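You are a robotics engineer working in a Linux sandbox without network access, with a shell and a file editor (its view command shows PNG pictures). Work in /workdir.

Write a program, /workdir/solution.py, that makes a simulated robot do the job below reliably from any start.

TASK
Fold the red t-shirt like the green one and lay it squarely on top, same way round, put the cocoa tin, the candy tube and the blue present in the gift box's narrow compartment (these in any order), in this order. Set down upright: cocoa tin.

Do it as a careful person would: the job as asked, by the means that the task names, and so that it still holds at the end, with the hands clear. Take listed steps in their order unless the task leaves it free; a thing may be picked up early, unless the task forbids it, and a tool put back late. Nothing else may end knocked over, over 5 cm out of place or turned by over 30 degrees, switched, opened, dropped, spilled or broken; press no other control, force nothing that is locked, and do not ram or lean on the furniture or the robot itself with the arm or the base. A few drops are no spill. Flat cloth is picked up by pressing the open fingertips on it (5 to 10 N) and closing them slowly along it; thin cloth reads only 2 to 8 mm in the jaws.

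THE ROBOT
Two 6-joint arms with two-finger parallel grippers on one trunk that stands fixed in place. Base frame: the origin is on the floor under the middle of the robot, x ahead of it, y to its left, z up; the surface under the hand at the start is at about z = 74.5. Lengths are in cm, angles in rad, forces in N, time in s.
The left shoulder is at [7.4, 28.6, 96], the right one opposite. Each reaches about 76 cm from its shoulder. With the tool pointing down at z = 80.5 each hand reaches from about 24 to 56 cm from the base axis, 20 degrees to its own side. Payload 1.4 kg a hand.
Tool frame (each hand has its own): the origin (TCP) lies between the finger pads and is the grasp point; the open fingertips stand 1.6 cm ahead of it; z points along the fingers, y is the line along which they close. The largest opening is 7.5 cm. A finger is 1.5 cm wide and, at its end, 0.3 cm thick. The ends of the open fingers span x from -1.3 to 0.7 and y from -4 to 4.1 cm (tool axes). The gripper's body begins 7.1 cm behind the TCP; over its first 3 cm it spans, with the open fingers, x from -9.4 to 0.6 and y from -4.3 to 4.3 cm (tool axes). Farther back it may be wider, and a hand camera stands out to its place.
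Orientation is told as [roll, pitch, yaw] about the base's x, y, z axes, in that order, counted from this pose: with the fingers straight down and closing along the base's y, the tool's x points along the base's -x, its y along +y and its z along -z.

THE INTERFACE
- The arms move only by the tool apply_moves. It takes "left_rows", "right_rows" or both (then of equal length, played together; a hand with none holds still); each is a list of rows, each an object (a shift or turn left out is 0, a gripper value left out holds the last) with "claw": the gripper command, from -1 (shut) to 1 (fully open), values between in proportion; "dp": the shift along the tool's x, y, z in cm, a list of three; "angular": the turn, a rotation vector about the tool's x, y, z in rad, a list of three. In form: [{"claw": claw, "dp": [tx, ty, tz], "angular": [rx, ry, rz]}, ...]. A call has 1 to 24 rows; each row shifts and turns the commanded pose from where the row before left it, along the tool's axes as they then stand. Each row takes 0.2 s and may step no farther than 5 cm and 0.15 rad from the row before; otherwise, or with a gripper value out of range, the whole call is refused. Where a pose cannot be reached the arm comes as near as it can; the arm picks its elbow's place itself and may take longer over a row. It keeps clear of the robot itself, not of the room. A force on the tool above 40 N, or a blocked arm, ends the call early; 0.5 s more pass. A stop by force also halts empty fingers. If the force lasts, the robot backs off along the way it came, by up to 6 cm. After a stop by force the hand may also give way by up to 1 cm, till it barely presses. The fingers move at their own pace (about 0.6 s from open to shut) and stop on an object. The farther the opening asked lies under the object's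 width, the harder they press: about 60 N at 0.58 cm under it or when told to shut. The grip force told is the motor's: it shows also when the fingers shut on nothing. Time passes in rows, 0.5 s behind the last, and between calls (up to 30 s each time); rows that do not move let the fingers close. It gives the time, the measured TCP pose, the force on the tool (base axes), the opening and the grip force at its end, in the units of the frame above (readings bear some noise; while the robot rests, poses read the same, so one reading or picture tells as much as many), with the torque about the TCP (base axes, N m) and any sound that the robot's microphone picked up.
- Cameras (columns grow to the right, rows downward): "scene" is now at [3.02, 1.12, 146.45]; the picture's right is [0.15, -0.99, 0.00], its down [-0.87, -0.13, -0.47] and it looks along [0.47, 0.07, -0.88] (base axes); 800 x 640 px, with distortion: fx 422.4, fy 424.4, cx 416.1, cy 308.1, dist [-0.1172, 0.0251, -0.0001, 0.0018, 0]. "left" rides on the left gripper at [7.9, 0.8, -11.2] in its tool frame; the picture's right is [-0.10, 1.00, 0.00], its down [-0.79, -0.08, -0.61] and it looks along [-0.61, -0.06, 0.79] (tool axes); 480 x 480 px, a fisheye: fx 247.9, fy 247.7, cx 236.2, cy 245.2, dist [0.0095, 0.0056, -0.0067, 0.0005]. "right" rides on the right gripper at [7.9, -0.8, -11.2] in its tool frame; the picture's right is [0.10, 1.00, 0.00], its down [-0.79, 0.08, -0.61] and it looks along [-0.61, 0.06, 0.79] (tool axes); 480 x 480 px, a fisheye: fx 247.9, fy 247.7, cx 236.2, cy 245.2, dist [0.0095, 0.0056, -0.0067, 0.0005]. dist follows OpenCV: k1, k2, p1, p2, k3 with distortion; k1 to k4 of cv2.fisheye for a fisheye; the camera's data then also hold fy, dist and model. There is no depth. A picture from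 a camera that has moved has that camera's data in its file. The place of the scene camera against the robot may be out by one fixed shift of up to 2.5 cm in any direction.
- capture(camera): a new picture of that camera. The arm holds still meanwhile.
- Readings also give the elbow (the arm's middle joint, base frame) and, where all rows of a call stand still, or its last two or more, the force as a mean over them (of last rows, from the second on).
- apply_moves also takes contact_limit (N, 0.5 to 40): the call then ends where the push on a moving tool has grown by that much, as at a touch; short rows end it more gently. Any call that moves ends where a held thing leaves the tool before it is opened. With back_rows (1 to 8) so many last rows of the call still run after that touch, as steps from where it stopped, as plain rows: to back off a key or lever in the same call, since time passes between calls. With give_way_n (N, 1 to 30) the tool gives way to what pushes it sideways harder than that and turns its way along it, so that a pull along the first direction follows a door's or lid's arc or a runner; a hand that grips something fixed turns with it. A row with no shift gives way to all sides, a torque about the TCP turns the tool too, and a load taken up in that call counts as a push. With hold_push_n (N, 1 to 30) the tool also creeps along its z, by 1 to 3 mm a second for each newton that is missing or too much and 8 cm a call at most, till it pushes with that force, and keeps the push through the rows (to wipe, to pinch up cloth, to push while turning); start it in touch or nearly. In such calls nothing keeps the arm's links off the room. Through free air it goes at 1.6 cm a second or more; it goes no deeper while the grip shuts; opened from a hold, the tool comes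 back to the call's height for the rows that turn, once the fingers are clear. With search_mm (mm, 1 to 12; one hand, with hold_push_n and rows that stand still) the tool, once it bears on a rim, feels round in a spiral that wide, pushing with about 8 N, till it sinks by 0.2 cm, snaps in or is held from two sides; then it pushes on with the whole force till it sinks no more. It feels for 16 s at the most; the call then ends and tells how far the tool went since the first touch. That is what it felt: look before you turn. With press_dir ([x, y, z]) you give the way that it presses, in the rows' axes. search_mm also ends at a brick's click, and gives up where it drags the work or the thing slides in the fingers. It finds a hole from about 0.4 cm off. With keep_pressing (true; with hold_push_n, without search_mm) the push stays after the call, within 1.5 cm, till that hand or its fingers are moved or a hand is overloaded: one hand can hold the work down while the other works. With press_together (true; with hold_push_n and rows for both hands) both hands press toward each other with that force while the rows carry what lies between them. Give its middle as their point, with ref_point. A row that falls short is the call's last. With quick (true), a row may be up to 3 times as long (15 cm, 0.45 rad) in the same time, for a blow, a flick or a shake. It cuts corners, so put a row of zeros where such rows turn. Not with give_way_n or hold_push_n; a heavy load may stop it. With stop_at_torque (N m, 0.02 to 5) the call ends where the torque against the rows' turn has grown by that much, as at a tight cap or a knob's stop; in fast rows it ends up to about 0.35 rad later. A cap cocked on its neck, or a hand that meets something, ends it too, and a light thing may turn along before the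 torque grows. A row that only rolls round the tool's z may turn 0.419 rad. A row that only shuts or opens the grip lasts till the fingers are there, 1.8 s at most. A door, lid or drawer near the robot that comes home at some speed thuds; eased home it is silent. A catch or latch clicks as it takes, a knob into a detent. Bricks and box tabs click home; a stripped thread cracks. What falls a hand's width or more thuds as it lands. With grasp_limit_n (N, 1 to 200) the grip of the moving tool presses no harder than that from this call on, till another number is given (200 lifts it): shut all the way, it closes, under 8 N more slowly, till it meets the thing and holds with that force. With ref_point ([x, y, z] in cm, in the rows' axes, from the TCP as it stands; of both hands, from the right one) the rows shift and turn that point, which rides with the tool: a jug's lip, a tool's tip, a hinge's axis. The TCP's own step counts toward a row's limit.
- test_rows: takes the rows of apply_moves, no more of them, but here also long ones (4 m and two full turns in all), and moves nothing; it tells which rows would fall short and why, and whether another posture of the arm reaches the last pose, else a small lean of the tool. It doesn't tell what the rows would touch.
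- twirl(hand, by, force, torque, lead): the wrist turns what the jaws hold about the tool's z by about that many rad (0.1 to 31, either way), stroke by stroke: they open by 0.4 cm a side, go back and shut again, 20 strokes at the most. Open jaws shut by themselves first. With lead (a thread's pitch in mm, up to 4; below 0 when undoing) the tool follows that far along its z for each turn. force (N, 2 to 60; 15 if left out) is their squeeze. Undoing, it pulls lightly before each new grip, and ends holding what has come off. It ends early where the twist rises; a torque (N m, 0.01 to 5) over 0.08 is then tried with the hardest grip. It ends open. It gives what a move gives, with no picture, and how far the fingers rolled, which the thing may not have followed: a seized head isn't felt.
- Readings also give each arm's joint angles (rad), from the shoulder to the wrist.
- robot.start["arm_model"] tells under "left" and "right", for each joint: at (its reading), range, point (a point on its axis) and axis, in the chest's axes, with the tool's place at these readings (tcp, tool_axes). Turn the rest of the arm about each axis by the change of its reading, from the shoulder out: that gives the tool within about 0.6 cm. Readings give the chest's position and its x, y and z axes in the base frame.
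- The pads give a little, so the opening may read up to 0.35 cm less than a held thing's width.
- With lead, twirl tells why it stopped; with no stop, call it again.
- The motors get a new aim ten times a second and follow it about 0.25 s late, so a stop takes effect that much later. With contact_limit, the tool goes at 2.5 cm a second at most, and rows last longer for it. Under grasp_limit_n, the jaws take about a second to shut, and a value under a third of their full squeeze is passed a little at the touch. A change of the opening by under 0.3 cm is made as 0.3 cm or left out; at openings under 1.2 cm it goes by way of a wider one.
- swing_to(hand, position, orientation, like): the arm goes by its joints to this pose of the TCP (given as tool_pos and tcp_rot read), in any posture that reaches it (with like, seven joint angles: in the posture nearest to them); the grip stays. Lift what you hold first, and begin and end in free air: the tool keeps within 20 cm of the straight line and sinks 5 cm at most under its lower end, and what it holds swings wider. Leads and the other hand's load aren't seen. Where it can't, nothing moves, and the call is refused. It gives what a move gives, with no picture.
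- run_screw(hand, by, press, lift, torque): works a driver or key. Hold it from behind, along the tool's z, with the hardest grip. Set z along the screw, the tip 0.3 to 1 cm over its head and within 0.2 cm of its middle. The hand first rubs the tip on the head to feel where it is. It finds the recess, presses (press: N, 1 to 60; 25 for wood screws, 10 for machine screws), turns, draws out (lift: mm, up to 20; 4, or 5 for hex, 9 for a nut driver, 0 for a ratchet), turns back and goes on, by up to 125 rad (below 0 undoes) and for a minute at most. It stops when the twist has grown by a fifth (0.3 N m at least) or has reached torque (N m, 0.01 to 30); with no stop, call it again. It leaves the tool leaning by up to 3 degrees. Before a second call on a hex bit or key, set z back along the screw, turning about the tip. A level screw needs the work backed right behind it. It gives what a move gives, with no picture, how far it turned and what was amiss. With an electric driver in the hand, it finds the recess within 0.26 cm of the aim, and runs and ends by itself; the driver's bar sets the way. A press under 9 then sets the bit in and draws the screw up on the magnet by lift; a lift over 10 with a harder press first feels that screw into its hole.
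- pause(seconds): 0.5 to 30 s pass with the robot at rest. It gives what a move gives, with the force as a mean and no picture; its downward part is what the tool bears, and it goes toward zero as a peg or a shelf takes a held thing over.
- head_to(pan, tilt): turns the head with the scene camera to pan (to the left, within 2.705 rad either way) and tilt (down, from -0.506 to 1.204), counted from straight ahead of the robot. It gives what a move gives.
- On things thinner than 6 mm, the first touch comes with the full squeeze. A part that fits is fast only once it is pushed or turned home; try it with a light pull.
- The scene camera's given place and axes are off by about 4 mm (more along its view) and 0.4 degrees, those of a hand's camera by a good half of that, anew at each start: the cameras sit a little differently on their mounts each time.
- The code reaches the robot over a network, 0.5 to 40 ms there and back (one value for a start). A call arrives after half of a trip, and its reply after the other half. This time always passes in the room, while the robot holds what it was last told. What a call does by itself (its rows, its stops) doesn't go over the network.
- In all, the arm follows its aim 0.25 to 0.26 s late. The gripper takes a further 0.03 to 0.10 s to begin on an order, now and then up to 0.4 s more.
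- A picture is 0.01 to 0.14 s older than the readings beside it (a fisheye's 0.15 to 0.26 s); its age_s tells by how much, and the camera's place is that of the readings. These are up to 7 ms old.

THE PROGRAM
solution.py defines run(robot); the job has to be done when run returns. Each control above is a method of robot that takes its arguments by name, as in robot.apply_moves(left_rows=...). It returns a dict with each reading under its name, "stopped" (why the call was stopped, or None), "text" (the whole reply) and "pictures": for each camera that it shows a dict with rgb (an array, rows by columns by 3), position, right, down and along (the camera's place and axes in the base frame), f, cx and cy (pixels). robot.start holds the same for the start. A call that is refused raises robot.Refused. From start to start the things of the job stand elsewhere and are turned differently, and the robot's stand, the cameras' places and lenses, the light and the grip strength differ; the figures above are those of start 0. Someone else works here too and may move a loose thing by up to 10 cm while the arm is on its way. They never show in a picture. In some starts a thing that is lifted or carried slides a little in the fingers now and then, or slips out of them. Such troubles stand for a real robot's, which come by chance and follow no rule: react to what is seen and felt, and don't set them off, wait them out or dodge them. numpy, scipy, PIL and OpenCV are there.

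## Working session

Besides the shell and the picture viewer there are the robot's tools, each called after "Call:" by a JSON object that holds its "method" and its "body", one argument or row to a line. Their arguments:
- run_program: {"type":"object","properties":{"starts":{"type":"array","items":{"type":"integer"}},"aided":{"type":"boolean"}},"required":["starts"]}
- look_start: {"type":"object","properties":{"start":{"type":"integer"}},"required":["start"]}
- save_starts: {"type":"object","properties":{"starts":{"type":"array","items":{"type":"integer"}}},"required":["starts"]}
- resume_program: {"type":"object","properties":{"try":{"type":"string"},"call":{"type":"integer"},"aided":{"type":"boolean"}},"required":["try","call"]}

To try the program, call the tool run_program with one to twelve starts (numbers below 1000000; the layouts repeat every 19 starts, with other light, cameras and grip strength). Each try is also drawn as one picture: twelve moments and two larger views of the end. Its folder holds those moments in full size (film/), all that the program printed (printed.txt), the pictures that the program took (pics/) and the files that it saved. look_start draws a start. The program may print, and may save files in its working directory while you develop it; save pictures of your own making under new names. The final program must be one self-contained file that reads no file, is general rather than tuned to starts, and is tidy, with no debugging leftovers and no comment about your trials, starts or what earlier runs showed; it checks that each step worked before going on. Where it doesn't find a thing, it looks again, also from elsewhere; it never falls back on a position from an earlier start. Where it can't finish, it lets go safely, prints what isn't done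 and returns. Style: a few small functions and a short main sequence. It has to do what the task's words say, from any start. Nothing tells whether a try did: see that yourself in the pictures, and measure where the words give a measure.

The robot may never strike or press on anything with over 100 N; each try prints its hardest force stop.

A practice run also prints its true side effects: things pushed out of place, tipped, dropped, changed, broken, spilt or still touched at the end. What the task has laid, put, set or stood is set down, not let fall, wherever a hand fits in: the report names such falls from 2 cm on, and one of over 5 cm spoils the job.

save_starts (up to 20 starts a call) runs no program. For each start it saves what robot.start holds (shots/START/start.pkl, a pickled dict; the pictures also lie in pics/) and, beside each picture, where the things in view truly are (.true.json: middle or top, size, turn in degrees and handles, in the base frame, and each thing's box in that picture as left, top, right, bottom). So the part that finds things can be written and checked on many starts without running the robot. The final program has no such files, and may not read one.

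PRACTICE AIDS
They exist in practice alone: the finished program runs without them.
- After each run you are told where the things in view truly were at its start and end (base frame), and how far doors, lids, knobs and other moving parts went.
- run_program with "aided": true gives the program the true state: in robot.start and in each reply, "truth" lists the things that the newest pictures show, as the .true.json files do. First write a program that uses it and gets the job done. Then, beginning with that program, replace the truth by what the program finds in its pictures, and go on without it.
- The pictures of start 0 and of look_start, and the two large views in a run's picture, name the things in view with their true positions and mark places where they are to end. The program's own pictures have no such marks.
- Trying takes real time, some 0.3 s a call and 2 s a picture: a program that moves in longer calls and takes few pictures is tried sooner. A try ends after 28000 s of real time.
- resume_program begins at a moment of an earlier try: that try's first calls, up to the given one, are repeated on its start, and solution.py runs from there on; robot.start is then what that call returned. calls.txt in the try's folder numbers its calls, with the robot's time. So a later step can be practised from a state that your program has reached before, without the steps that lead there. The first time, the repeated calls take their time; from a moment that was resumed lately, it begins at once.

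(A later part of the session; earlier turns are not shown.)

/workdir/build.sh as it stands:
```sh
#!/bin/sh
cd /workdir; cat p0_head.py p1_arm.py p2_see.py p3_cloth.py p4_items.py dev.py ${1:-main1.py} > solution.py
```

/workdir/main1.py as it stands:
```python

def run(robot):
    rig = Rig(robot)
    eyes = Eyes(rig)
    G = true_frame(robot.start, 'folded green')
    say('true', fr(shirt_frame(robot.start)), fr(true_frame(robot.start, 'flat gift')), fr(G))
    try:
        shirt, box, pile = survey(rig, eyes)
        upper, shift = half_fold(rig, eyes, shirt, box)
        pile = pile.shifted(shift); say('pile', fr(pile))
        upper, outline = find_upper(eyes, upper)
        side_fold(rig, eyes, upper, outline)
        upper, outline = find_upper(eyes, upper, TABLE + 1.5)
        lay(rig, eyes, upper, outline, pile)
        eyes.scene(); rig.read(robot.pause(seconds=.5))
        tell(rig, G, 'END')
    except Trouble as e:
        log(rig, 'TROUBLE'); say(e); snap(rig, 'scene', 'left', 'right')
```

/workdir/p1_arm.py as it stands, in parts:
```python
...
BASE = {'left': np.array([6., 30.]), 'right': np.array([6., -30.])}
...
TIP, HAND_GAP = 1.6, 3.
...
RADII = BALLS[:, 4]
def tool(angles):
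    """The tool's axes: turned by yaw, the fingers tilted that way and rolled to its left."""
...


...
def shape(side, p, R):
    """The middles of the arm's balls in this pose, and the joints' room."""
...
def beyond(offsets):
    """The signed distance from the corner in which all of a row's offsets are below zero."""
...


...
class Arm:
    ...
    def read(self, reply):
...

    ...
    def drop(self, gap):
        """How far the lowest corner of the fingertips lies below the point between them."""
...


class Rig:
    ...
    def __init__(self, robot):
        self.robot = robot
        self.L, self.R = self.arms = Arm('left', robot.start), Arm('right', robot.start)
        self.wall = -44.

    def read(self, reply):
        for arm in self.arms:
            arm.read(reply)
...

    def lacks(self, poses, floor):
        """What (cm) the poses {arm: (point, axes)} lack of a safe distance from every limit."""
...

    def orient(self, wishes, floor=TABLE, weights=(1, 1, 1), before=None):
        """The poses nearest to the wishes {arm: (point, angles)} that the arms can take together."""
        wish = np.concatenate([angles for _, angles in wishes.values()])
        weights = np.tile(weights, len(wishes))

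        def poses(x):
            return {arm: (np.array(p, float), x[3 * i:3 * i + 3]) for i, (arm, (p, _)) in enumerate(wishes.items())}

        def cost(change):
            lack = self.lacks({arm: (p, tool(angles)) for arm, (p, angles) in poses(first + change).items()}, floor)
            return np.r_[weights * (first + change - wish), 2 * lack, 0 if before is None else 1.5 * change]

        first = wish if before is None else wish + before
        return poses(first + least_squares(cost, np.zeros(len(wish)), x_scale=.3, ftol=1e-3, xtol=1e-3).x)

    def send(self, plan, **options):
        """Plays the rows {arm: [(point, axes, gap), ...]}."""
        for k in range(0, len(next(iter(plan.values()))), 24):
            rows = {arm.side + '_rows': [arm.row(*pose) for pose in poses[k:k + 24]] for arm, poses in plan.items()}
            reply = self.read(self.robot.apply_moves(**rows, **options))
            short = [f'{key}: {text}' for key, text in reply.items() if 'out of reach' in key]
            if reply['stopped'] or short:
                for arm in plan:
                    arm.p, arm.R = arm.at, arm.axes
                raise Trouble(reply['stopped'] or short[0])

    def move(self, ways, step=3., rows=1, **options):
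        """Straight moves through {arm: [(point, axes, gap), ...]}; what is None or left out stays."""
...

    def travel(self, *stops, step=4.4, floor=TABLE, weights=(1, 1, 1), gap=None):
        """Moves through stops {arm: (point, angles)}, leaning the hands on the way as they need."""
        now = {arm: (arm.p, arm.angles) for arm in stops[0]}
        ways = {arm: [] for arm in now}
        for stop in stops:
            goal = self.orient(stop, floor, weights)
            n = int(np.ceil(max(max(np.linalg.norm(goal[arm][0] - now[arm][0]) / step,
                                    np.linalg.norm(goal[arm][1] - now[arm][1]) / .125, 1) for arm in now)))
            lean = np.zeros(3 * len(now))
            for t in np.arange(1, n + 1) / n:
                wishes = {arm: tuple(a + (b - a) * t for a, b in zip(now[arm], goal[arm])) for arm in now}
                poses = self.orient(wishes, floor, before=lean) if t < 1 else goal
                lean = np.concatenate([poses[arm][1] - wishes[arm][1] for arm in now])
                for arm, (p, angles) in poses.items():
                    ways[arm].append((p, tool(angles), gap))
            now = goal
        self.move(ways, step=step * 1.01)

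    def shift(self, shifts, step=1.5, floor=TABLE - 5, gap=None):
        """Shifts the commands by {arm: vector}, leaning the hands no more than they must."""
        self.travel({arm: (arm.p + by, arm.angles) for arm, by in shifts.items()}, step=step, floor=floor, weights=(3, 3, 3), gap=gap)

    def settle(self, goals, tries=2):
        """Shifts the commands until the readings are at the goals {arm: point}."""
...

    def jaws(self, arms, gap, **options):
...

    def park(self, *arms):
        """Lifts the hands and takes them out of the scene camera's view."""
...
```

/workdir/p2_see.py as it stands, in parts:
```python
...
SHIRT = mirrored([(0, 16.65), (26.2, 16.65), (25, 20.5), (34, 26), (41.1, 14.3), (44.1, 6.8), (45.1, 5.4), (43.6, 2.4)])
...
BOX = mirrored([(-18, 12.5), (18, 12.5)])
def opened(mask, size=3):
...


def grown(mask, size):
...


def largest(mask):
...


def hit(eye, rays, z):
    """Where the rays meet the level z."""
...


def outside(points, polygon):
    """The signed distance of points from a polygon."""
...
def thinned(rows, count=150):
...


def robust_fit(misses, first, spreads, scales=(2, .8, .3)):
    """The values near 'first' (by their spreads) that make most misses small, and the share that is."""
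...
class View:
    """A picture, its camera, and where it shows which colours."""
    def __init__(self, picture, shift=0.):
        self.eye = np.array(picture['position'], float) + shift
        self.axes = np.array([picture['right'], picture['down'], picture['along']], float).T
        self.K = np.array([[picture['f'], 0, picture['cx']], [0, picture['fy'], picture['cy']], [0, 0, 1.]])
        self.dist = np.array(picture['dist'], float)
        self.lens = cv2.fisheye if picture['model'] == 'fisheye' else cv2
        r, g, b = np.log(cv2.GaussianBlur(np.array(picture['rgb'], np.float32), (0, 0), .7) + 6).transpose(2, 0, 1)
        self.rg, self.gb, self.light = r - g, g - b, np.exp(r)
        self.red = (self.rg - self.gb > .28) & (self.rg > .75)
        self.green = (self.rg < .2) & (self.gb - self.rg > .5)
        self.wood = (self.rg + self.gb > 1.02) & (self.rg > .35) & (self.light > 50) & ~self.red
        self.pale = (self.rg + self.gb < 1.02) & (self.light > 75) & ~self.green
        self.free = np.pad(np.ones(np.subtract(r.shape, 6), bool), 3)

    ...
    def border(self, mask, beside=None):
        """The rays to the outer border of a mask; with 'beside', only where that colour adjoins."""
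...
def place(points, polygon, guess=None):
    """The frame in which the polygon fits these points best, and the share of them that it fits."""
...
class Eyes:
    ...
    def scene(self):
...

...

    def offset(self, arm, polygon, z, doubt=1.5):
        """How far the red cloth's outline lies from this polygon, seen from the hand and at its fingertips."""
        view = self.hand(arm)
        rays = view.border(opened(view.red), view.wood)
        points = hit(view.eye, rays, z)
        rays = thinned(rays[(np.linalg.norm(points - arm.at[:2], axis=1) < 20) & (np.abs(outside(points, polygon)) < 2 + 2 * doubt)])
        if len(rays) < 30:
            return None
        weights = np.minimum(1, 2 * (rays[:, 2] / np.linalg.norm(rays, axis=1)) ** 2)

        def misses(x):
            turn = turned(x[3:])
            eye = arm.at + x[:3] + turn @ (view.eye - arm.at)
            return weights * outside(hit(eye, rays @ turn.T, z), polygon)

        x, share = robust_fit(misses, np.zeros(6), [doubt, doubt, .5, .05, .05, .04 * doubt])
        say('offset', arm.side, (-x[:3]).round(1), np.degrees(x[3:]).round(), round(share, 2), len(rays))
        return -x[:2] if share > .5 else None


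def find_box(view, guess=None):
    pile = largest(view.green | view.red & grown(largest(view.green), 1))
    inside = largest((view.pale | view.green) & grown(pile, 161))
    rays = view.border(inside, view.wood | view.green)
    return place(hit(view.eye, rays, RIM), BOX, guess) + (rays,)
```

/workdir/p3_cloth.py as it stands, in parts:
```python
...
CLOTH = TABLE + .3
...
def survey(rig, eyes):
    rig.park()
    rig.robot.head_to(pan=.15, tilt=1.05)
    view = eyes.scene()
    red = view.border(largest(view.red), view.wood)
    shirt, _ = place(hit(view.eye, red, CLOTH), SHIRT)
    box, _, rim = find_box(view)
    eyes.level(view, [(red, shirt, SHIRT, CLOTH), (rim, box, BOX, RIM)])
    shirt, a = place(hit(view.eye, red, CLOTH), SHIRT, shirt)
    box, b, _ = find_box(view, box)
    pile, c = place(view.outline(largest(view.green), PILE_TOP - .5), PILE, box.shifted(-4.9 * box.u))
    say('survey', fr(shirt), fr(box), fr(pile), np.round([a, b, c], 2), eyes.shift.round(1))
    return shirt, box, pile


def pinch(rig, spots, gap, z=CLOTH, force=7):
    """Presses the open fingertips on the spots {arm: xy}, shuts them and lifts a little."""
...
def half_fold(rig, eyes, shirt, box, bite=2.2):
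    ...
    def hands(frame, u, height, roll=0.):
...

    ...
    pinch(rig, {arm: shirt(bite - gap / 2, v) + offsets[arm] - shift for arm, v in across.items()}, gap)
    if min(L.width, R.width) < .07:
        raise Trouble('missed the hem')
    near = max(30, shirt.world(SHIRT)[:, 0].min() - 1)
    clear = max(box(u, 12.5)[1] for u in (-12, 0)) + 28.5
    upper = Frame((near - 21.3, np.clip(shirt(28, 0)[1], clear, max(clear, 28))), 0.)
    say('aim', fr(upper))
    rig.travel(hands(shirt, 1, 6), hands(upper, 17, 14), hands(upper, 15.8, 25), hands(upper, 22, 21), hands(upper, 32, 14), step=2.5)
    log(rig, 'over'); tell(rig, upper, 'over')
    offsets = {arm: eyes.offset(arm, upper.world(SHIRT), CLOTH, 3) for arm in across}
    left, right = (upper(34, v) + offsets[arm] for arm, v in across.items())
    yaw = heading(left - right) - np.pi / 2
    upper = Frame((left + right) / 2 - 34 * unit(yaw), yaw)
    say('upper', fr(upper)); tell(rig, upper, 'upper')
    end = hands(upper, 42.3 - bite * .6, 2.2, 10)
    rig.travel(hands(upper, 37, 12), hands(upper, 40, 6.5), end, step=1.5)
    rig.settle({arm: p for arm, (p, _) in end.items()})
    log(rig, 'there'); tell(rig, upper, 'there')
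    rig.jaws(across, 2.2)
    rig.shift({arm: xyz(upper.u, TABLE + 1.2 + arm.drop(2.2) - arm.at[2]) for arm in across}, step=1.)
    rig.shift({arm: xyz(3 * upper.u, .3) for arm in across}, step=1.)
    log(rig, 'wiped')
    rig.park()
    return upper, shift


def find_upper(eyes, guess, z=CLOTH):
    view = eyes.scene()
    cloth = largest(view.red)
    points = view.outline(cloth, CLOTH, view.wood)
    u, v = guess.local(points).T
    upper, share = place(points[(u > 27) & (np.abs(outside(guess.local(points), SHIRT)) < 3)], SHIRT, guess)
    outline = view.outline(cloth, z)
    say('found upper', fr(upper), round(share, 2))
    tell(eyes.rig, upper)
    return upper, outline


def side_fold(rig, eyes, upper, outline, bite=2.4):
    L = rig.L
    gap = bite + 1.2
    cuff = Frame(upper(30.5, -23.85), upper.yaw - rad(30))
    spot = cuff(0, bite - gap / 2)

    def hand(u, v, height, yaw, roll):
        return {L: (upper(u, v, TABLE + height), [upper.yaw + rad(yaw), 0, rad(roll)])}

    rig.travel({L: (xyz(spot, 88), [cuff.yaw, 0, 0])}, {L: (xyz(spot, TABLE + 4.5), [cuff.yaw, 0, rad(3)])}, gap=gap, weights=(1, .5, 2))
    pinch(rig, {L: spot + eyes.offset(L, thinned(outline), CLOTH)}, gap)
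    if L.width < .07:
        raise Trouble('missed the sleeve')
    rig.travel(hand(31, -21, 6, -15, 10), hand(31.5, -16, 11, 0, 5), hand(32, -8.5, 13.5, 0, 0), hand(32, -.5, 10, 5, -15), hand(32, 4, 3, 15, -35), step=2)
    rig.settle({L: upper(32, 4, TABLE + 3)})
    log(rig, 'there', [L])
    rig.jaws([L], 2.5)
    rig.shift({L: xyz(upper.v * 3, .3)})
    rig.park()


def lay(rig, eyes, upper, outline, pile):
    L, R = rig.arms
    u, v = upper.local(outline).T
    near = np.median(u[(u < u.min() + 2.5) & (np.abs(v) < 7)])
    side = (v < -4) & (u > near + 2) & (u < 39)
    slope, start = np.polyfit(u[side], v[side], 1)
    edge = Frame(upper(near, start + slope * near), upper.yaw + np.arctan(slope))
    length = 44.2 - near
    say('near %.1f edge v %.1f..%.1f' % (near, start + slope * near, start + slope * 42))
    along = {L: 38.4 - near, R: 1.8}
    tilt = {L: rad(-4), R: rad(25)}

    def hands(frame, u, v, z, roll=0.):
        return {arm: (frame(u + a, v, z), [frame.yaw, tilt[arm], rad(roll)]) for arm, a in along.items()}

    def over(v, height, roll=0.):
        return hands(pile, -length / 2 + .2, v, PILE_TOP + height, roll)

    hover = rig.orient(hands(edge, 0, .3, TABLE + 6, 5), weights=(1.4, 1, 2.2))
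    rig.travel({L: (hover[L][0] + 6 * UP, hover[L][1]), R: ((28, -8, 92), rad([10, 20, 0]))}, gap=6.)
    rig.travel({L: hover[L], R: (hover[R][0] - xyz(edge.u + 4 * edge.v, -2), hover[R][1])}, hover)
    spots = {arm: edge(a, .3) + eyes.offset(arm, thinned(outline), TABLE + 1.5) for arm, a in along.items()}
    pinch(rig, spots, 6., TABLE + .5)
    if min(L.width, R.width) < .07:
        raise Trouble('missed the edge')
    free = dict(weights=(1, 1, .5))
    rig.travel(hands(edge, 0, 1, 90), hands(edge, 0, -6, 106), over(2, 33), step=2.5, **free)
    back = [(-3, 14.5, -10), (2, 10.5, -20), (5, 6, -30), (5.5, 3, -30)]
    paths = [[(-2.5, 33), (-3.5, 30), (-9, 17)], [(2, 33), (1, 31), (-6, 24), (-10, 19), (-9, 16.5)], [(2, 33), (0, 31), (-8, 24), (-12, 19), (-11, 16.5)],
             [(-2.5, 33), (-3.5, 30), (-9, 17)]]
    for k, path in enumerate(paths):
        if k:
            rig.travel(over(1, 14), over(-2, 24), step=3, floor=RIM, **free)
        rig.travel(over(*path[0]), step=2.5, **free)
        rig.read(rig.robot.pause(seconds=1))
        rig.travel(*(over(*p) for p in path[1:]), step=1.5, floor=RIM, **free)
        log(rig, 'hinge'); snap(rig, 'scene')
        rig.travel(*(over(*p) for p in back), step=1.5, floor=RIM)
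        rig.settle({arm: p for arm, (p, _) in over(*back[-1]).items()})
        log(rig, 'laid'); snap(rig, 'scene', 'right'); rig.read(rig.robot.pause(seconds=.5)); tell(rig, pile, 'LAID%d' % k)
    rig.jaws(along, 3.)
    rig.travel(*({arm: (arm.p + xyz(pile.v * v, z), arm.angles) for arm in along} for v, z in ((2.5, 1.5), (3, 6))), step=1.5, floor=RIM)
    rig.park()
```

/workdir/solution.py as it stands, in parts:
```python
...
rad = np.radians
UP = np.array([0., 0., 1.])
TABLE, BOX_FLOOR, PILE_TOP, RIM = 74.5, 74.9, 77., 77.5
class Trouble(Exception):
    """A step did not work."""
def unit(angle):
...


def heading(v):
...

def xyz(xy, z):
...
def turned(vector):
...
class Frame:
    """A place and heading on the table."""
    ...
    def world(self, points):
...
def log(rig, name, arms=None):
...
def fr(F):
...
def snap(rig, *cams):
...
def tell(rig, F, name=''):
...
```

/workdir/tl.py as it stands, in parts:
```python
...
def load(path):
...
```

```bash
cd /workdir && python - <<'E'
s=open('p1_arm.py').read()
old=s[s.index("    def orient("):s.index("    def send(")]
new='''    def orient(self, wishes, floor=TABLE, weights=(1, 1, 1), lean=0., inertia=0.):
        """The poses nearest to the wishes {arm: (point, angles)} that the arms can take together."""
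        wish = np.concatenate([angles for _, angles in wishes.values()])
        weights = np.tile(weights, len(wishes))

        def poses(change):
            angles = (wish + lean + change).reshape(-1, 3)
            return {arm: (np.array(p, float), a) for (arm, (p, _)), a in zip(wishes.items(), angles)}

        def cost(change):
            lack = self.lacks({arm: (p, tool(angles)) for arm, (p, angles) in poses(change).items()}, floor)
            return np.r_[weights * (lean + change), 2 * lack, inertia * change]

        return poses(least_squares(cost, np.zeros(len(wish)), x_scale=.15, ftol=1e-3, xtol=1e-3).x)

'''
s=s.replace(old,new)
old=s[s.index("    def travel("):s.index("    def shift(")]
new='''    def travel(self, *stops, step=4.4, floor=TABLE, weights=(1, 1, 1), gap=None):
        """Moves through stops {arm: (point, angles)}, leaning the hands on the way as they need."""
        poses = {arm: (arm.p, arm.angles) for arm in stops[0]}
        ways = {arm: [] for arm in poses}
        for stop in stops:
            start, goal, lean = poses, self.orient(stop, floor, weights), 0.
            n = int(np.ceil(max(max(np.linalg.norm(goal[arm][0] - start[arm][0]) / step,
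                                    np.linalg.norm(goal[arm][1] - start[arm][1]) / .125, 1) for arm in ways)))
            for t in np.arange(1, n + 1) / n:
                wishes = {arm: tuple(a + (b - a) * t for a, b in zip(start[arm], goal[arm])) for arm in ways}
                poses = self.orient(wishes, floor, weights, lean, 1.5 * (t < 1))
                lean = np.concatenate([poses[arm][1] - wishes[arm][1] for arm in ways])
                for arm, (p, angles) in poses.items():
                    ways[arm].append((p, tool(angles), gap))
        self.move(ways, step=step * 1.01)

'''
s=s.replace(old,new).replace("self.wall = -44.","self.wall = -42.")
open('p1_arm.py','w').write(s)

s=open('p2_see.py').read()
s=s.replace('''        self.free = np.pad''','''        self.cocoa = (self.gb > 1.25) | (self.rg > .86) & (self.gb > .7)
        self.blue = (self.rg + self.gb < .35) & (self.rg < .17)
        self.candy = (self.gb < .6) & (self.rg > .2) & (self.light > 70)
        self.free = np.pad''')
old=s[s.index("    def offset("):s.index("def find_box")]
new='''    def offset(self, arm, polygon, z, doubt=1.5, colour='red'):
        """How far that colour's outline lies from this polygon, seen from the hand and at its fingertips."""
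        view = self.hand(arm)
        rays = view.border(opened(getattr(view, colour)), view.wood)
        points = hit(view.eye, rays, z)
        rays = thinned(rays[(np.linalg.norm(points - arm.at[:2], axis=1) < 22) & (np.abs(outside(points, polygon)) < 2 + 2 * doubt)])
        if len(rays) < 30:
            return None
        weights = np.minimum(1, 2 * (rays[:, 2] / np.linalg.norm(rays, axis=1)) ** 2)

        def misses(x):
            turn = turned(x[3:])
            eye = arm.at + x[:3] + turn @ (view.eye - arm.at)
            return weights * outside(hit(eye, rays @ turn.T, z), polygon)

        x, share = robust_fit(misses, np.zeros(6), [doubt, doubt, .5, .05, .05, .04 * doubt])
        say('offset', arm.side, (-x[:3]).round(1), np.degrees(x[3:]).round(), round(share, 2), len(rays))
        return -x[:2] if share > .5 else None


def table_edge(view):
    """The y at which the table ends on the right, just before the wall."""
    ys = np.arange(-60, -36, .25)
    px = view.pixels([(x, y, TABLE) for y in ys for x in range(40, 76, 2)]).astype(int)
    px = np.clip(px, 0, np.array(view.rg.shape[::-1]) - 1)
    warmth = np.median((view.rg + view.gb)[px[:, 1], px[:, 0]].reshape(len(ys), -1), 1)
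    return ys[np.argmax(warmth > warmth.max() - .27)]


'''
s=s.replace(old,new)
open('p2_see.py','w').write(s)

s=open('p3_cloth.py').read()
s=s.replace("    say('survey',","    rig.wall = table_edge(view) - 1\n    say('survey', rig.wall,")
old=s[s.index("    log(rig, 'over'); tell(rig, upper, 'over')"):s.index("def side_fold")]
new='''    offsets = {arm: eyes.offset(arm, upper.world(SHIRT), CLOTH, 3) for arm in across}
    left, right = (upper(34, v) + offsets[arm] for arm, v in across.items())
    yaw = heading(left - right) - np.pi / 2
    upper = Frame((left + right) / 2 - 34 * unit(yaw), yaw)
    say('upper', fr(upper))
    end = hands(upper, 39.2, 1.6, 10)
    rig.travel(hands(upper, 35.5, 12), hands(upper, 38.2, 6.5), end, step=1.5)
    rig.settle({arm: p for arm, (p, _) in end.items()})
    log(rig, 'there')
    rig.jaws(across, 3.)
    rig.shift({arm: xyz(1.5 * upper.u, TABLE + .4 + arm.drop(3.) - arm.at[2]) for arm in across}, step=.8)
    rig.shift({arm: xyz(2.5 * upper.u, 0) for arm in across}, step=1.)
    log(rig, 'wiped')
    rig.park()
    return upper, shift


def find_upper(eyes, guess, z=CLOTH):
    """The frame of the shirt's upper half, by the sleeves that lie flat, and the outline of all of it."""
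    view = eyes.scene()
    cloth = largest(view.red)
    points = view.outline(cloth, CLOTH, view.wood)
    upper = guess
    for reach in (5, 1.5):
        local = upper.local(points)
        upper, share = place(points[(np.abs(local[:, 1]) > 18.5) & (np.abs(outside(local, SHIRT)) < reach)], SHIRT, upper)
    outline = view.outline(cloth, z)
    say('found upper', fr(upper), round(share, 2))
    tell(eyes.rig, upper)
    return upper, outline


'''
s=s.replace(old,new)
s=s[:s.index("def lay(")]+'''def lay(rig, eyes, upper, outline, pile):
    L, R = rig.arms
    u, v = upper.local(outline).T
    near = np.median(u[(u < u.min() + 2.5) & (np.abs(v) < 6)])
    side = (v < -4) & (u > near + 2) & (u < 39)
    edge = np.poly1d(np.polyfit(u[side], v[side], 1))
    say('near %.1f edge v %.1f..%.1f' % (near, edge(near), edge(42)))
    along = {L: 38.2, R: near + 1.9}
    lean = {L: rad([-3, 0, -35]), R: rad([10, 23, 5])}

    def at_edge(arm, v, z, angles):
        return {arm: (upper(along[arm], edge(along[arm]) + v, z), angles + [upper.yaw, 0, 0])}

    def lifted(v, z):
        return at_edge(L, v, z, lean[L]) | at_edge(R, v, z, lean[R])

    def over(v, height, slope=0.):
        """The hands over the pile, where the cloth runs up to them leaning left by the slope."""
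        return {arm: (pile(u - (near + 44.4) / 2, v + extra * np.sin(rad(slope)), PILE_TOP + height + extra * np.cos(rad(slope))),
                      lean[arm] + [pile.yaw, 0, -rad(slope) / 4 * (arm is R)])
                for arm, u in along.items() for extra in [(-8.3 - edge(u)) * .7]}

    for arm, angles in ((L, rad([0, 0, 6])), (R, rad([10, 20, 8]))):
        if arm is R:
            rig.travel({R: ((28, -8, 92), rad([10, 20, 0]))}, gap=6.)
        rig.travel(at_edge(arm, -3 * (arm is R), 86, angles), at_edge(arm, .3, TABLE + 6, angles), weights=(1.2, .7, 4), gap=6.)
        spot = upper(along[arm], edge(along[arm]) + .3) + eyes.offset(arm, thinned(outline), TABLE + 1.5)
        pinch(rig, {arm: spot}, 6., TABLE + .5)
        if arm.width < .07:
            raise Trouble('missed the edge')
        if arm is L:
            rig.travel({L: (xyz(L.p, TABLE + 3), lean[L] + [upper.yaw, 0, 0])})
    free = dict(floor=RIM, weights=(1, 1, .5))
    rig.travel(lifted(1, 90), lifted(-6, 106), over(2, 33), step=2.5, weights=(1, 1, .5))
    rig.robot.pause(seconds=1)
    rig.travel(over(1, 31), over(-6, 24), over(-10, 19), over(-9, 16.5), step=1.5, **free)
    log(rig, 'hinge'); snap(rig, 'right')
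    end = over(5.5, 3, 90)
    rig.travel(over(-3, 14.5, 30), over(2, 10.5, 55), over(5, 6, 75), end, step=1.5, floor=RIM)
    rig.settle({arm: p for arm, (p, _) in end.items()})
    log(rig, 'laid'); snap(rig, 'left', 'right'); rig.read(rig.robot.pause(seconds=.5)); tell(rig, pile, 'LAID')
    rig.jaws(along, 6.)
    rig.shift({arm: xyz(pile.v, 6) for arm in along})
    rig.park()
'''
open('p3_cloth.py','w').write(s)
E
cat > p4_items.py <<'E'


# ---------------------------------------------------------------- the gifts

COMPARTMENT = 13.25
STACK_TOP = 82.3
FINGER = np.array([[.7, .3, 0], [-1.3, .3, 0], [.6, .9, -3], [-4, .9, -3], [.6, 1.8, -7], [-8, 1.8, -7]])


class Gift:
    """A gift's looks, size and slot in the box, and how it was last seen."""

    def __init__(self, name, colour, width, height, sides, grip, slot):
        self.name, self.colour, self.width, self.height, self.grip, self.slot = name, colour, width, height, grip, slot
        self.round = sides > 4
        self.radius = width / 2 / (1 if self.round else np.sqrt(.5))
        ring = self.radius * unit((np.arange(sides) + .5) * 2 * np.pi / sides).T
        self.points = np.array([xyz(p, z) for p in ring for z in (-height / 2, height / 2)])
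        self.middle, self.yaw, self.lying = None, 0., False

    def corners(self, middle, yaw, lying):
        return middle + Rotation.from_euler('yz', [lying * np.pi / 2, yaw]).apply(self.points)

    def block(self):
        """The gift as an obstacle: frame, half sizes, rounding and top."""
        if self.lying or not self.round:
            half = (self.height if self.lying else self.width) / 2, self.width / 2
            return Frame(self.middle, self.yaw), half, 0, self.middle[2] + self.width / 2
        return Frame(self.middle, 0), (0, 0), self.radius, self.middle[2] + self.height / 2


def make_gifts():
    return [Gift('cocoa tin', 'cocoa', 4.6, 6., 20, 4., 0.), Gift('candy tube', 'candy', 3.6, 7.5, 20, 5.3, 7.2),
            Gift('blue present', 'blue', 4.2, 3.6, 4, 2.4, -7.4)]


def fit_gift(view, gift, pixels, lying, z_doubt):
    """The share of the pixels' hull that the gift's outline fits, and the gift's middle and yaw for that."""
    hull = cv2.convexHull(pixels.astype(np.float32))[:, 0]
    rays = view.rays(hull)
    look = view.rays([pixels.mean(0)])
    z = TABLE + (gift.width if lying else gift.height) / 2
    first = xyz(hit(view.eye, look, z)[0], z)
    axes = Rotation.align_vectors([first - view.eye], [UP])[0].as_matrix()
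    ways = unit(np.arange(24) * np.pi / 12)

    def reaches(rays):
        local = rays @ axes
        return (local[:, :2] / local[:, 2:] @ ways).max(0) * np.linalg.norm(first - view.eye)

    seen = reaches(rays) + .5 * np.linalg.norm(first - view.eye) / view.K[0, 0]

    def misses(x):
        return 2 * (reaches(gift.corners(x[:3], x[3], lying) - view.eye) - seen)

    yaws = rad([0, 45, 90, 135]) if lying else [0] if gift.round else rad([-30, 0, 30])
    fits = [robust_fit(misses, [*first, yaw], [5, 5, z_doubt, 3], (1.5, .4))[0] for yaw in yaws]
    x = min(fits, key=lambda x: np.abs(misses(x)).mean())
    return np.abs(misses(x)).mean() / 2, x[:3], x[3]


def find_gift(view, gift, box, z_doubt=.05):
    """Looks for the gift in the picture and notes how it stands. Tells whether it is there."""
    mask = opened(getattr(view, gift.colour)) & view.free
    if gift.colour == 'candy':
        packed = np.zeros(mask.shape, np.uint8)
        rim = [box(u, v, z) for u in np.linspace(-18.4, 18.4, 9) for v in np.linspace(-12.9, 12.9, 7) for z in (TABLE, RIM + .3)]
        cv2.fillConvexPoly(packed, cv2.convexHull(view.pixels(rim).astype(np.int32)), 1)
        mask &= packed == 0
    n, labels = cv2.connectedComponents(grown(mask, 1 if gift.round else 9 if view.lens is cv2 else 21).astype(np.uint8))
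    fits = []
    for k in range(1, n):
        pixels = np.argwhere(mask & (labels == k))[:, ::-1]
        if len(pixels) > 60:
            spot = hit(view.eye, view.rays([pixels.mean(0)]), TABLE + 3)[0]
            area = len(pixels) * (np.linalg.norm(xyz(spot, TABLE + 3) - view.eye) / view.K[0, 0]) ** 2
            if 15 < spot[0] < 80 and -58 < spot[1] < 15 and 4 < area < 70:
                fits += [fit_gift(view, gift, pixels, lying, z_doubt) + (lying,) for lying in {False, gift.round}]
    fits.sort(key=lambda fit: fit[0] + .08 * fit[3])
    say('find', gift.name, *['%.2f %s %d %d;' % (a, b.round(1), np.degrees(c), d) for a, b, c, d in fits[:3]])
    if not fits or fits[0][0] > .45:
        return False
    _, gift.middle, gift.yaw, gift.lying = fits[0]
    return True


def box_blocks(box):
    """The box's walls and the shirts in it as obstacles."""
    walls = [(17.8, 0, .3, 12.5), (8.8, 0, .3, 12.5), (-17.8, 0, .3, 12.5), (0, 12.3, 18, .3), (0, -12.3, 18, .3)]
    return ([(Frame(box(u, v), box.yaw), half, 0, RIM) for u, v, *half in walls]
            + [(Frame(box(-4.9, 0), box.yaw), (11.5, 10), 0, STACK_TOP)])


def distance(points, radii, blocks):
    """The least distance of balls from the blocks."""
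    return min((beyond(np.c_[beyond(np.abs(frame.local(points)) - half) - rounding, points[:, 2] - top]) - radii).min()
               for frame, half, rounding, top in blocks)


def clearance(rig, p, angles, gap, blocks):
    """How clear of everything (cm) the right hand is in this pose."""
    R = tool(angles)
    fingers = np.vstack([FINGER + [0, gap / 2, 0], (FINGER + [0, gap / 2, 0]) * [1, -1, 1]])
    points = np.vstack([p + fingers @ R.T, shape('right', p, R)[0][2:]])
    clear = distance(points, np.r_[np.full(len(fingers), -.5), RADII[2:]], blocks)
    return min(clear, 2 - 2 * rig.lacks({rig.R: (p, R)}, TABLE - .5).max())


def grasp_point(gift, middle, angles):
    """Where the fingertips are when they hold the gift."""
    return middle + (gift.grip - gift.height / 2) * UP + tool(angles) @ [.3, 0, TIP - .4]


def plan_gift(rig, gift, others, box):
    """The hand's angles for taking the gift and for setting it down just as it stood, and their merit."""
    blocks = box_blocks(box) + [other.block() for other in others]
    slot = box(COMPARTMENT, gift.slot, BOX_FLOOR + gift.height / 2)
    outward = heading(gift.middle[:2] - BASE['right'])

    def merit(middle, angles, gap, backs):
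        p = grasp_point(gift, middle, angles)
        return min(clearance(rig, p - back * tool(angles)[:, 2], angles, gap, blocks) for back in backs)

    yaws = outward + rad(np.arange(-100, 101, 10)) if gift.round else (gift.yaw - outward) % (np.pi / 2) + outward + rad([-180, -90, 0, 90])
    plans = []
    for tilt in rad(np.arange(0, 46, 5)):
        put = max((merit(slot, [box.yaw + yaw, tilt, 0], gift.width + 1.6, (0, 5)) - abs(yaw) * (.5 if gift.round else 1.2), box.yaw + yaw)
                  for yaw in rad(np.arange(-10, 41, 10)))
        if put[0] > -1.5:
            take = max((merit(gift.middle, [yaw, tilt, 0], 7.5, (0, 4, 8)) - .3 * abs(yaw - outward), yaw) for yaw in yaws)
            plans.append((min(take[0], put[0]) - .5 * tilt, [take[1], tilt, 0], [put[1], tilt, 0]))
            if plans[-1][0] > 1.5:
                break
    return max(plans, default=(-9, None, None))


def carry_height(rig, gift, stops, blocks):
    """The least height by which the stops (point, angles) must rise for hand and gift to pass over everything."""
    poses = [(p + (q - p) * t, a + (b - a) * t) for (p, a), (q, b) in zip(stops, stops[1:]) for t in np.linspace(0, 1, 9)]
    for rise in np.arange(4, 13):
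        for p, angles in poses:
            R = tool(angles)
            foot = p + (rise - gift.grip) * UP - R @ [.3, 0, TIP - .4]
            points = np.vstack([foot + gift.points[::2] * [1, 1, 0], shape('right', p + rise * UP, R)[0]])
            if distance(points, np.r_[np.zeros(len(gift.points) // 2), RADII], blocks) < 1.6:
                break
        else:
            break
    return rise


def pack(rig, eyes, gift, others, box):
    R = rig.R
    for _ in range(3):
        merit, take, put = plan_gift(rig, gift, others, box)
        say('plan', gift.name, round(merit, 1), np.degrees(take).round(), np.degrees(put).round())
        before = grasp_point(gift, gift.middle, take) - 8 * tool(take)[:, 2]
        high = max(before[2], 90)
        rig.travel({R: (xyz(R.p, max(R.p[2], high)), R.angles)}, {R: (xyz(before, high), take)}, {R: (before, take)}, gap=7.5)
        known = gift.middle
        if not find_gift(eyes.hand(R), gift, box, .7):
            raise Trouble('lost sight of the ' + gift.name)
        if np.linalg.norm(gift.middle - known) < 2.5:
            break
    take, put = np.array(take), np.array(put)
    if not gift.round:
        take[0] += (gift.yaw - take[0] + np.pi / 4) % (np.pi / 2) - np.pi / 4
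    p = grasp_point(gift, gift.middle, take)
    sag = R.p - R.at
    rig.travel({R: (p + sag - 4.5 * tool(take)[:, 2], take)}, step=2, weights=(3, 3, 3))
    rig.settle({R: p - 4.5 * tool(take)[:, 2]}, 1)
    rig.shift({R: p - R.at})
    rig.settle({R: p}, 1)
    rig.jaws([R], 0., grasp_limit_n=20)
    log(rig, 'grip', [R]); say('   want', p.round(1))
    if abs(R.width - gift.width) > .6:
        raise Trouble('missed the ' + gift.name)
    blocks = box_blocks(box) + [other.block() for other in others]
    q = grasp_point(gift, box(COMPARTMENT, gift.slot, BOX_FLOOR + gift.height / 2), put)
    q[2] = R.at[2] + BOX_FLOOR - TABLE
    beside = grasp_point(gift, box(COMPARTMENT + 1, min(-16, box.local(p)[1]), BOX_FLOOR + gift.height / 2), put)
    stops = [(R.p, take), (beside, (take + 2 * put) / 3), (q, put)]
    rise = carry_height(rig, gift, stops, blocks)
    rig.travel(*({R: (p + (rise + .5) * UP, angles)} for p, angles in stops), step=2.5, weights=(1, 3, 3))
    log(rig, 'carried %d' % rise, [R])
    offset = eyes.offset(R, box.world(BOX), RIM, 1., 'pale')
    if offset is not None:
        q[:2] += offset
    rig.shift({R: q + 3.6 * UP - R.at})
    rig.settle({R: q + 3.6 * UP})
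    rig.shift({R: q - .5 * UP - R.at}, step=.8)
    log(rig, 'set', [R]); say('   want', q.round(1))
    rig.move({R: [(None, None, gift.width + 1.8)]}, rows=3)
    rig.shift({R: -5 * R.R[:, 2] + 2 * UP}, step=2)
    gift.middle, gift.yaw = box(COMPARTMENT, gift.slot, BOX_FLOOR + gift.height / 2), put[0]


def pack_all(rig, eyes, box):
    gifts = make_gifts()
    view = eyes.scene()
    loose = [gift for gift in gifts if find_gift(view, gift, box)]
    while loose:
        gift = max(loose, key=lambda gift: plan_gift(rig, gift, [g for g in gifts if g is not gift], box)[0])
        pack(rig, eyes, gift, [g for g in gifts if g is not gift], box)
        loose.remove(gift)
    rig.park()
E
cat > t3.py <<'E'
from tl import *
import glob,pickle,sys,time
exec(open('solution.py').read())
say=print
for d in sorted(glob.glob('runs/01[67]_*'))[4:]:
    n=int(d.split('start')[1])%19; T={t['name']:t for t in json.load(open(f'shots/{n}/pics/000_scene.true.json'))['things']}
    v=View(load(sorted(glob.glob(d+'/pics/*scene.png'))[1])); B=Frame(T['flat gift box']['centre'],rad(T['flat gift box']['yaw']+90))
    rays=thinned(find_box(v)[2]); v.eye+=robust_fit(lambda x:outside(B.local(hit(v.eye+x,rays,RIM)),BOX),[0,0,-1],[2,2,2])[0]
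    t=time.time()
    for g in make_gifts():
        if find_gift(v,g,B): print('     err',(g.middle-T[g.name]['centre']).round(1),T[g.name]['yaw'])
    print(d,table_edge(v),time.time()-t)
E
./build.sh; python t3.py
```

```text
find cocoa tin 0.20 [ 37.6 -37.7  77.5] -18 0; 0.32 [ 38.2 -38.4  76.8] -46 1;
     err [ 0.4 -0.1 -0. ] -13.0
find candy tube 0.07 [ 29.  -40.4  78.3] 4 0; 0.23 [ 30.  -41.9  76.3] 118 1; 1.26 [ 19.2 -54.5  78.2] -22 0;
     err [ 0.3 -0.2  0.1] 169.0
find blue present 0.59 [ 52.9 -40.3  76.3] -17 0;
runs/017_start0 -46.75 0.32321882247924805
find cocoa tin 0.08 [ 33.8 -35.7  77.5] -2 0; 0.27 [ 34.4 -36.3  76.8] 131 1;
     err [ 0.2 -0.3 -0. ] -82.0
find candy tube 0.07 [ 23.6 -31.3  78.2] 6 0; 0.55 [ 24.6 -33.   76.3] 119 1; 0.58 [ 66.2 -41.8  76.3] 10 1;
     err [ 0.2 -0.4  0. ] -173.0
find blue present 0.38 [ 43.6 -35.7  76.3] -2 0;
     err [ 0.5 -0.2 -0. ] 79.0
runs/017_start1 -41.75 0.307492733001709
find cocoa tin 0.10 [ 33.4 -38.7  77.5] -3 0; 0.23 [ 33.8 -39.3  76.8] -54 1;
     err [ 0.3 -0.2 -0. ] 88.0
find candy tube 1.07 [ 20.2 -24.7  78.2] -2 0; 1.14 [ 24.6 -35.3  78.2] 9 0; 1.21 [ 43.  -45.1  78.2] 71 0;
find blue present 0.39 [ 54.6 -41.   76.3] 34 0;
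     err [ 0.9 -0.4 -0. ] 122.0
runs/017_start12 -47.0 0.6277413368225098
find cocoa tin 0.11 [ 51.6 -30.3  77.5] 0 0; 0.19 [ 52.2 -30.7  76.8] 144 1;
     err [ 0.3 -0.2 -0. ] 14.0
find candy tube 0.06 [ 27.7 -27.9  78.2] -9 0; 0.54 [ 29.  -29.3  76.3] 131 1; 4.20 [ 62.1 -42.5  76.3] -3 1;
     err [ 0.2 -0.3  0. ] -157.0
find blue present 0.30 [ 38.  -34.5  76.3] 57 0;
     err [ 0.3 -0.4 -0. ] -26.0
runs/017_start3 -42.0 0.3773066997528076
find cocoa tin 0.05 [ 31.9 -35.5  77.5] 2 0; 0.21 [ 32.3 -36.1  76.8] 127 1;
     err [-0.1 -0.3 -0. ] -40.0
find candy tube 1.21 [ 62.1 -40.7  76.3] 138 1; 1.32 [ 60.7 -39.4  78.2] 68 0;
find blue present 0.38 [ 41.1 -33.9  76.3] 25 0;
     err [ 0.4 -0.4 -0. ] 26.0
runs/017_start4 -47.0 0.5525932312011719
find cocoa tin 0.08 [ 23.5 -39.4  77.5] 10 0; 0.27 [ 23.9 -40.   76.8] -56 1;
     err [-0.5 -0.1 -0. ] 88.0
find candy tube 0.14 [ 39.5 -41.3  78.2] 0 0; 0.27 [ 40.8 -42.8  76.3] -49 1; 1.03 [ 69.  -48.4  76.3] -24 1;
     err [-0.2 -0.4  0. ] 132.0
find blue present 1.15 [ 49.4 -39.8  76.3] 41 0;
runs/017_start7 -47.0 0.37797045707702637
```

```bash
cd /workdir; ls; wc -l p*.py dev.py main1.py
```

```text
build.sh
cal1.py
cal2.py
cal3.py
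camerr.py
col.py
crop.py
des.py
dev.py
exp1.py
exp2.py
exp3.py
exp4.py
exp5.py
exp6.py
exp7.py
fake.py
fin.py
fitcol.py
fitcol2.py
fitcol3.py
kin.py
lib.py
lib2.py
main1.py
mont.py
ort.py
p0_head.py
p1_arm.py
p2_see.py
p3_cloth.py
p4_items.py
pics
runs
shots
solution.py
start0
t1.py
t2.py
t3.py
tl.py
v
vis.py
   59 p0_head.py
  212 p1_arm.py
  186 p2_see.py
  159 p3_cloth.py
  206 p4_items.py
   40 dev.py
   18 main1.py
  880 total
```

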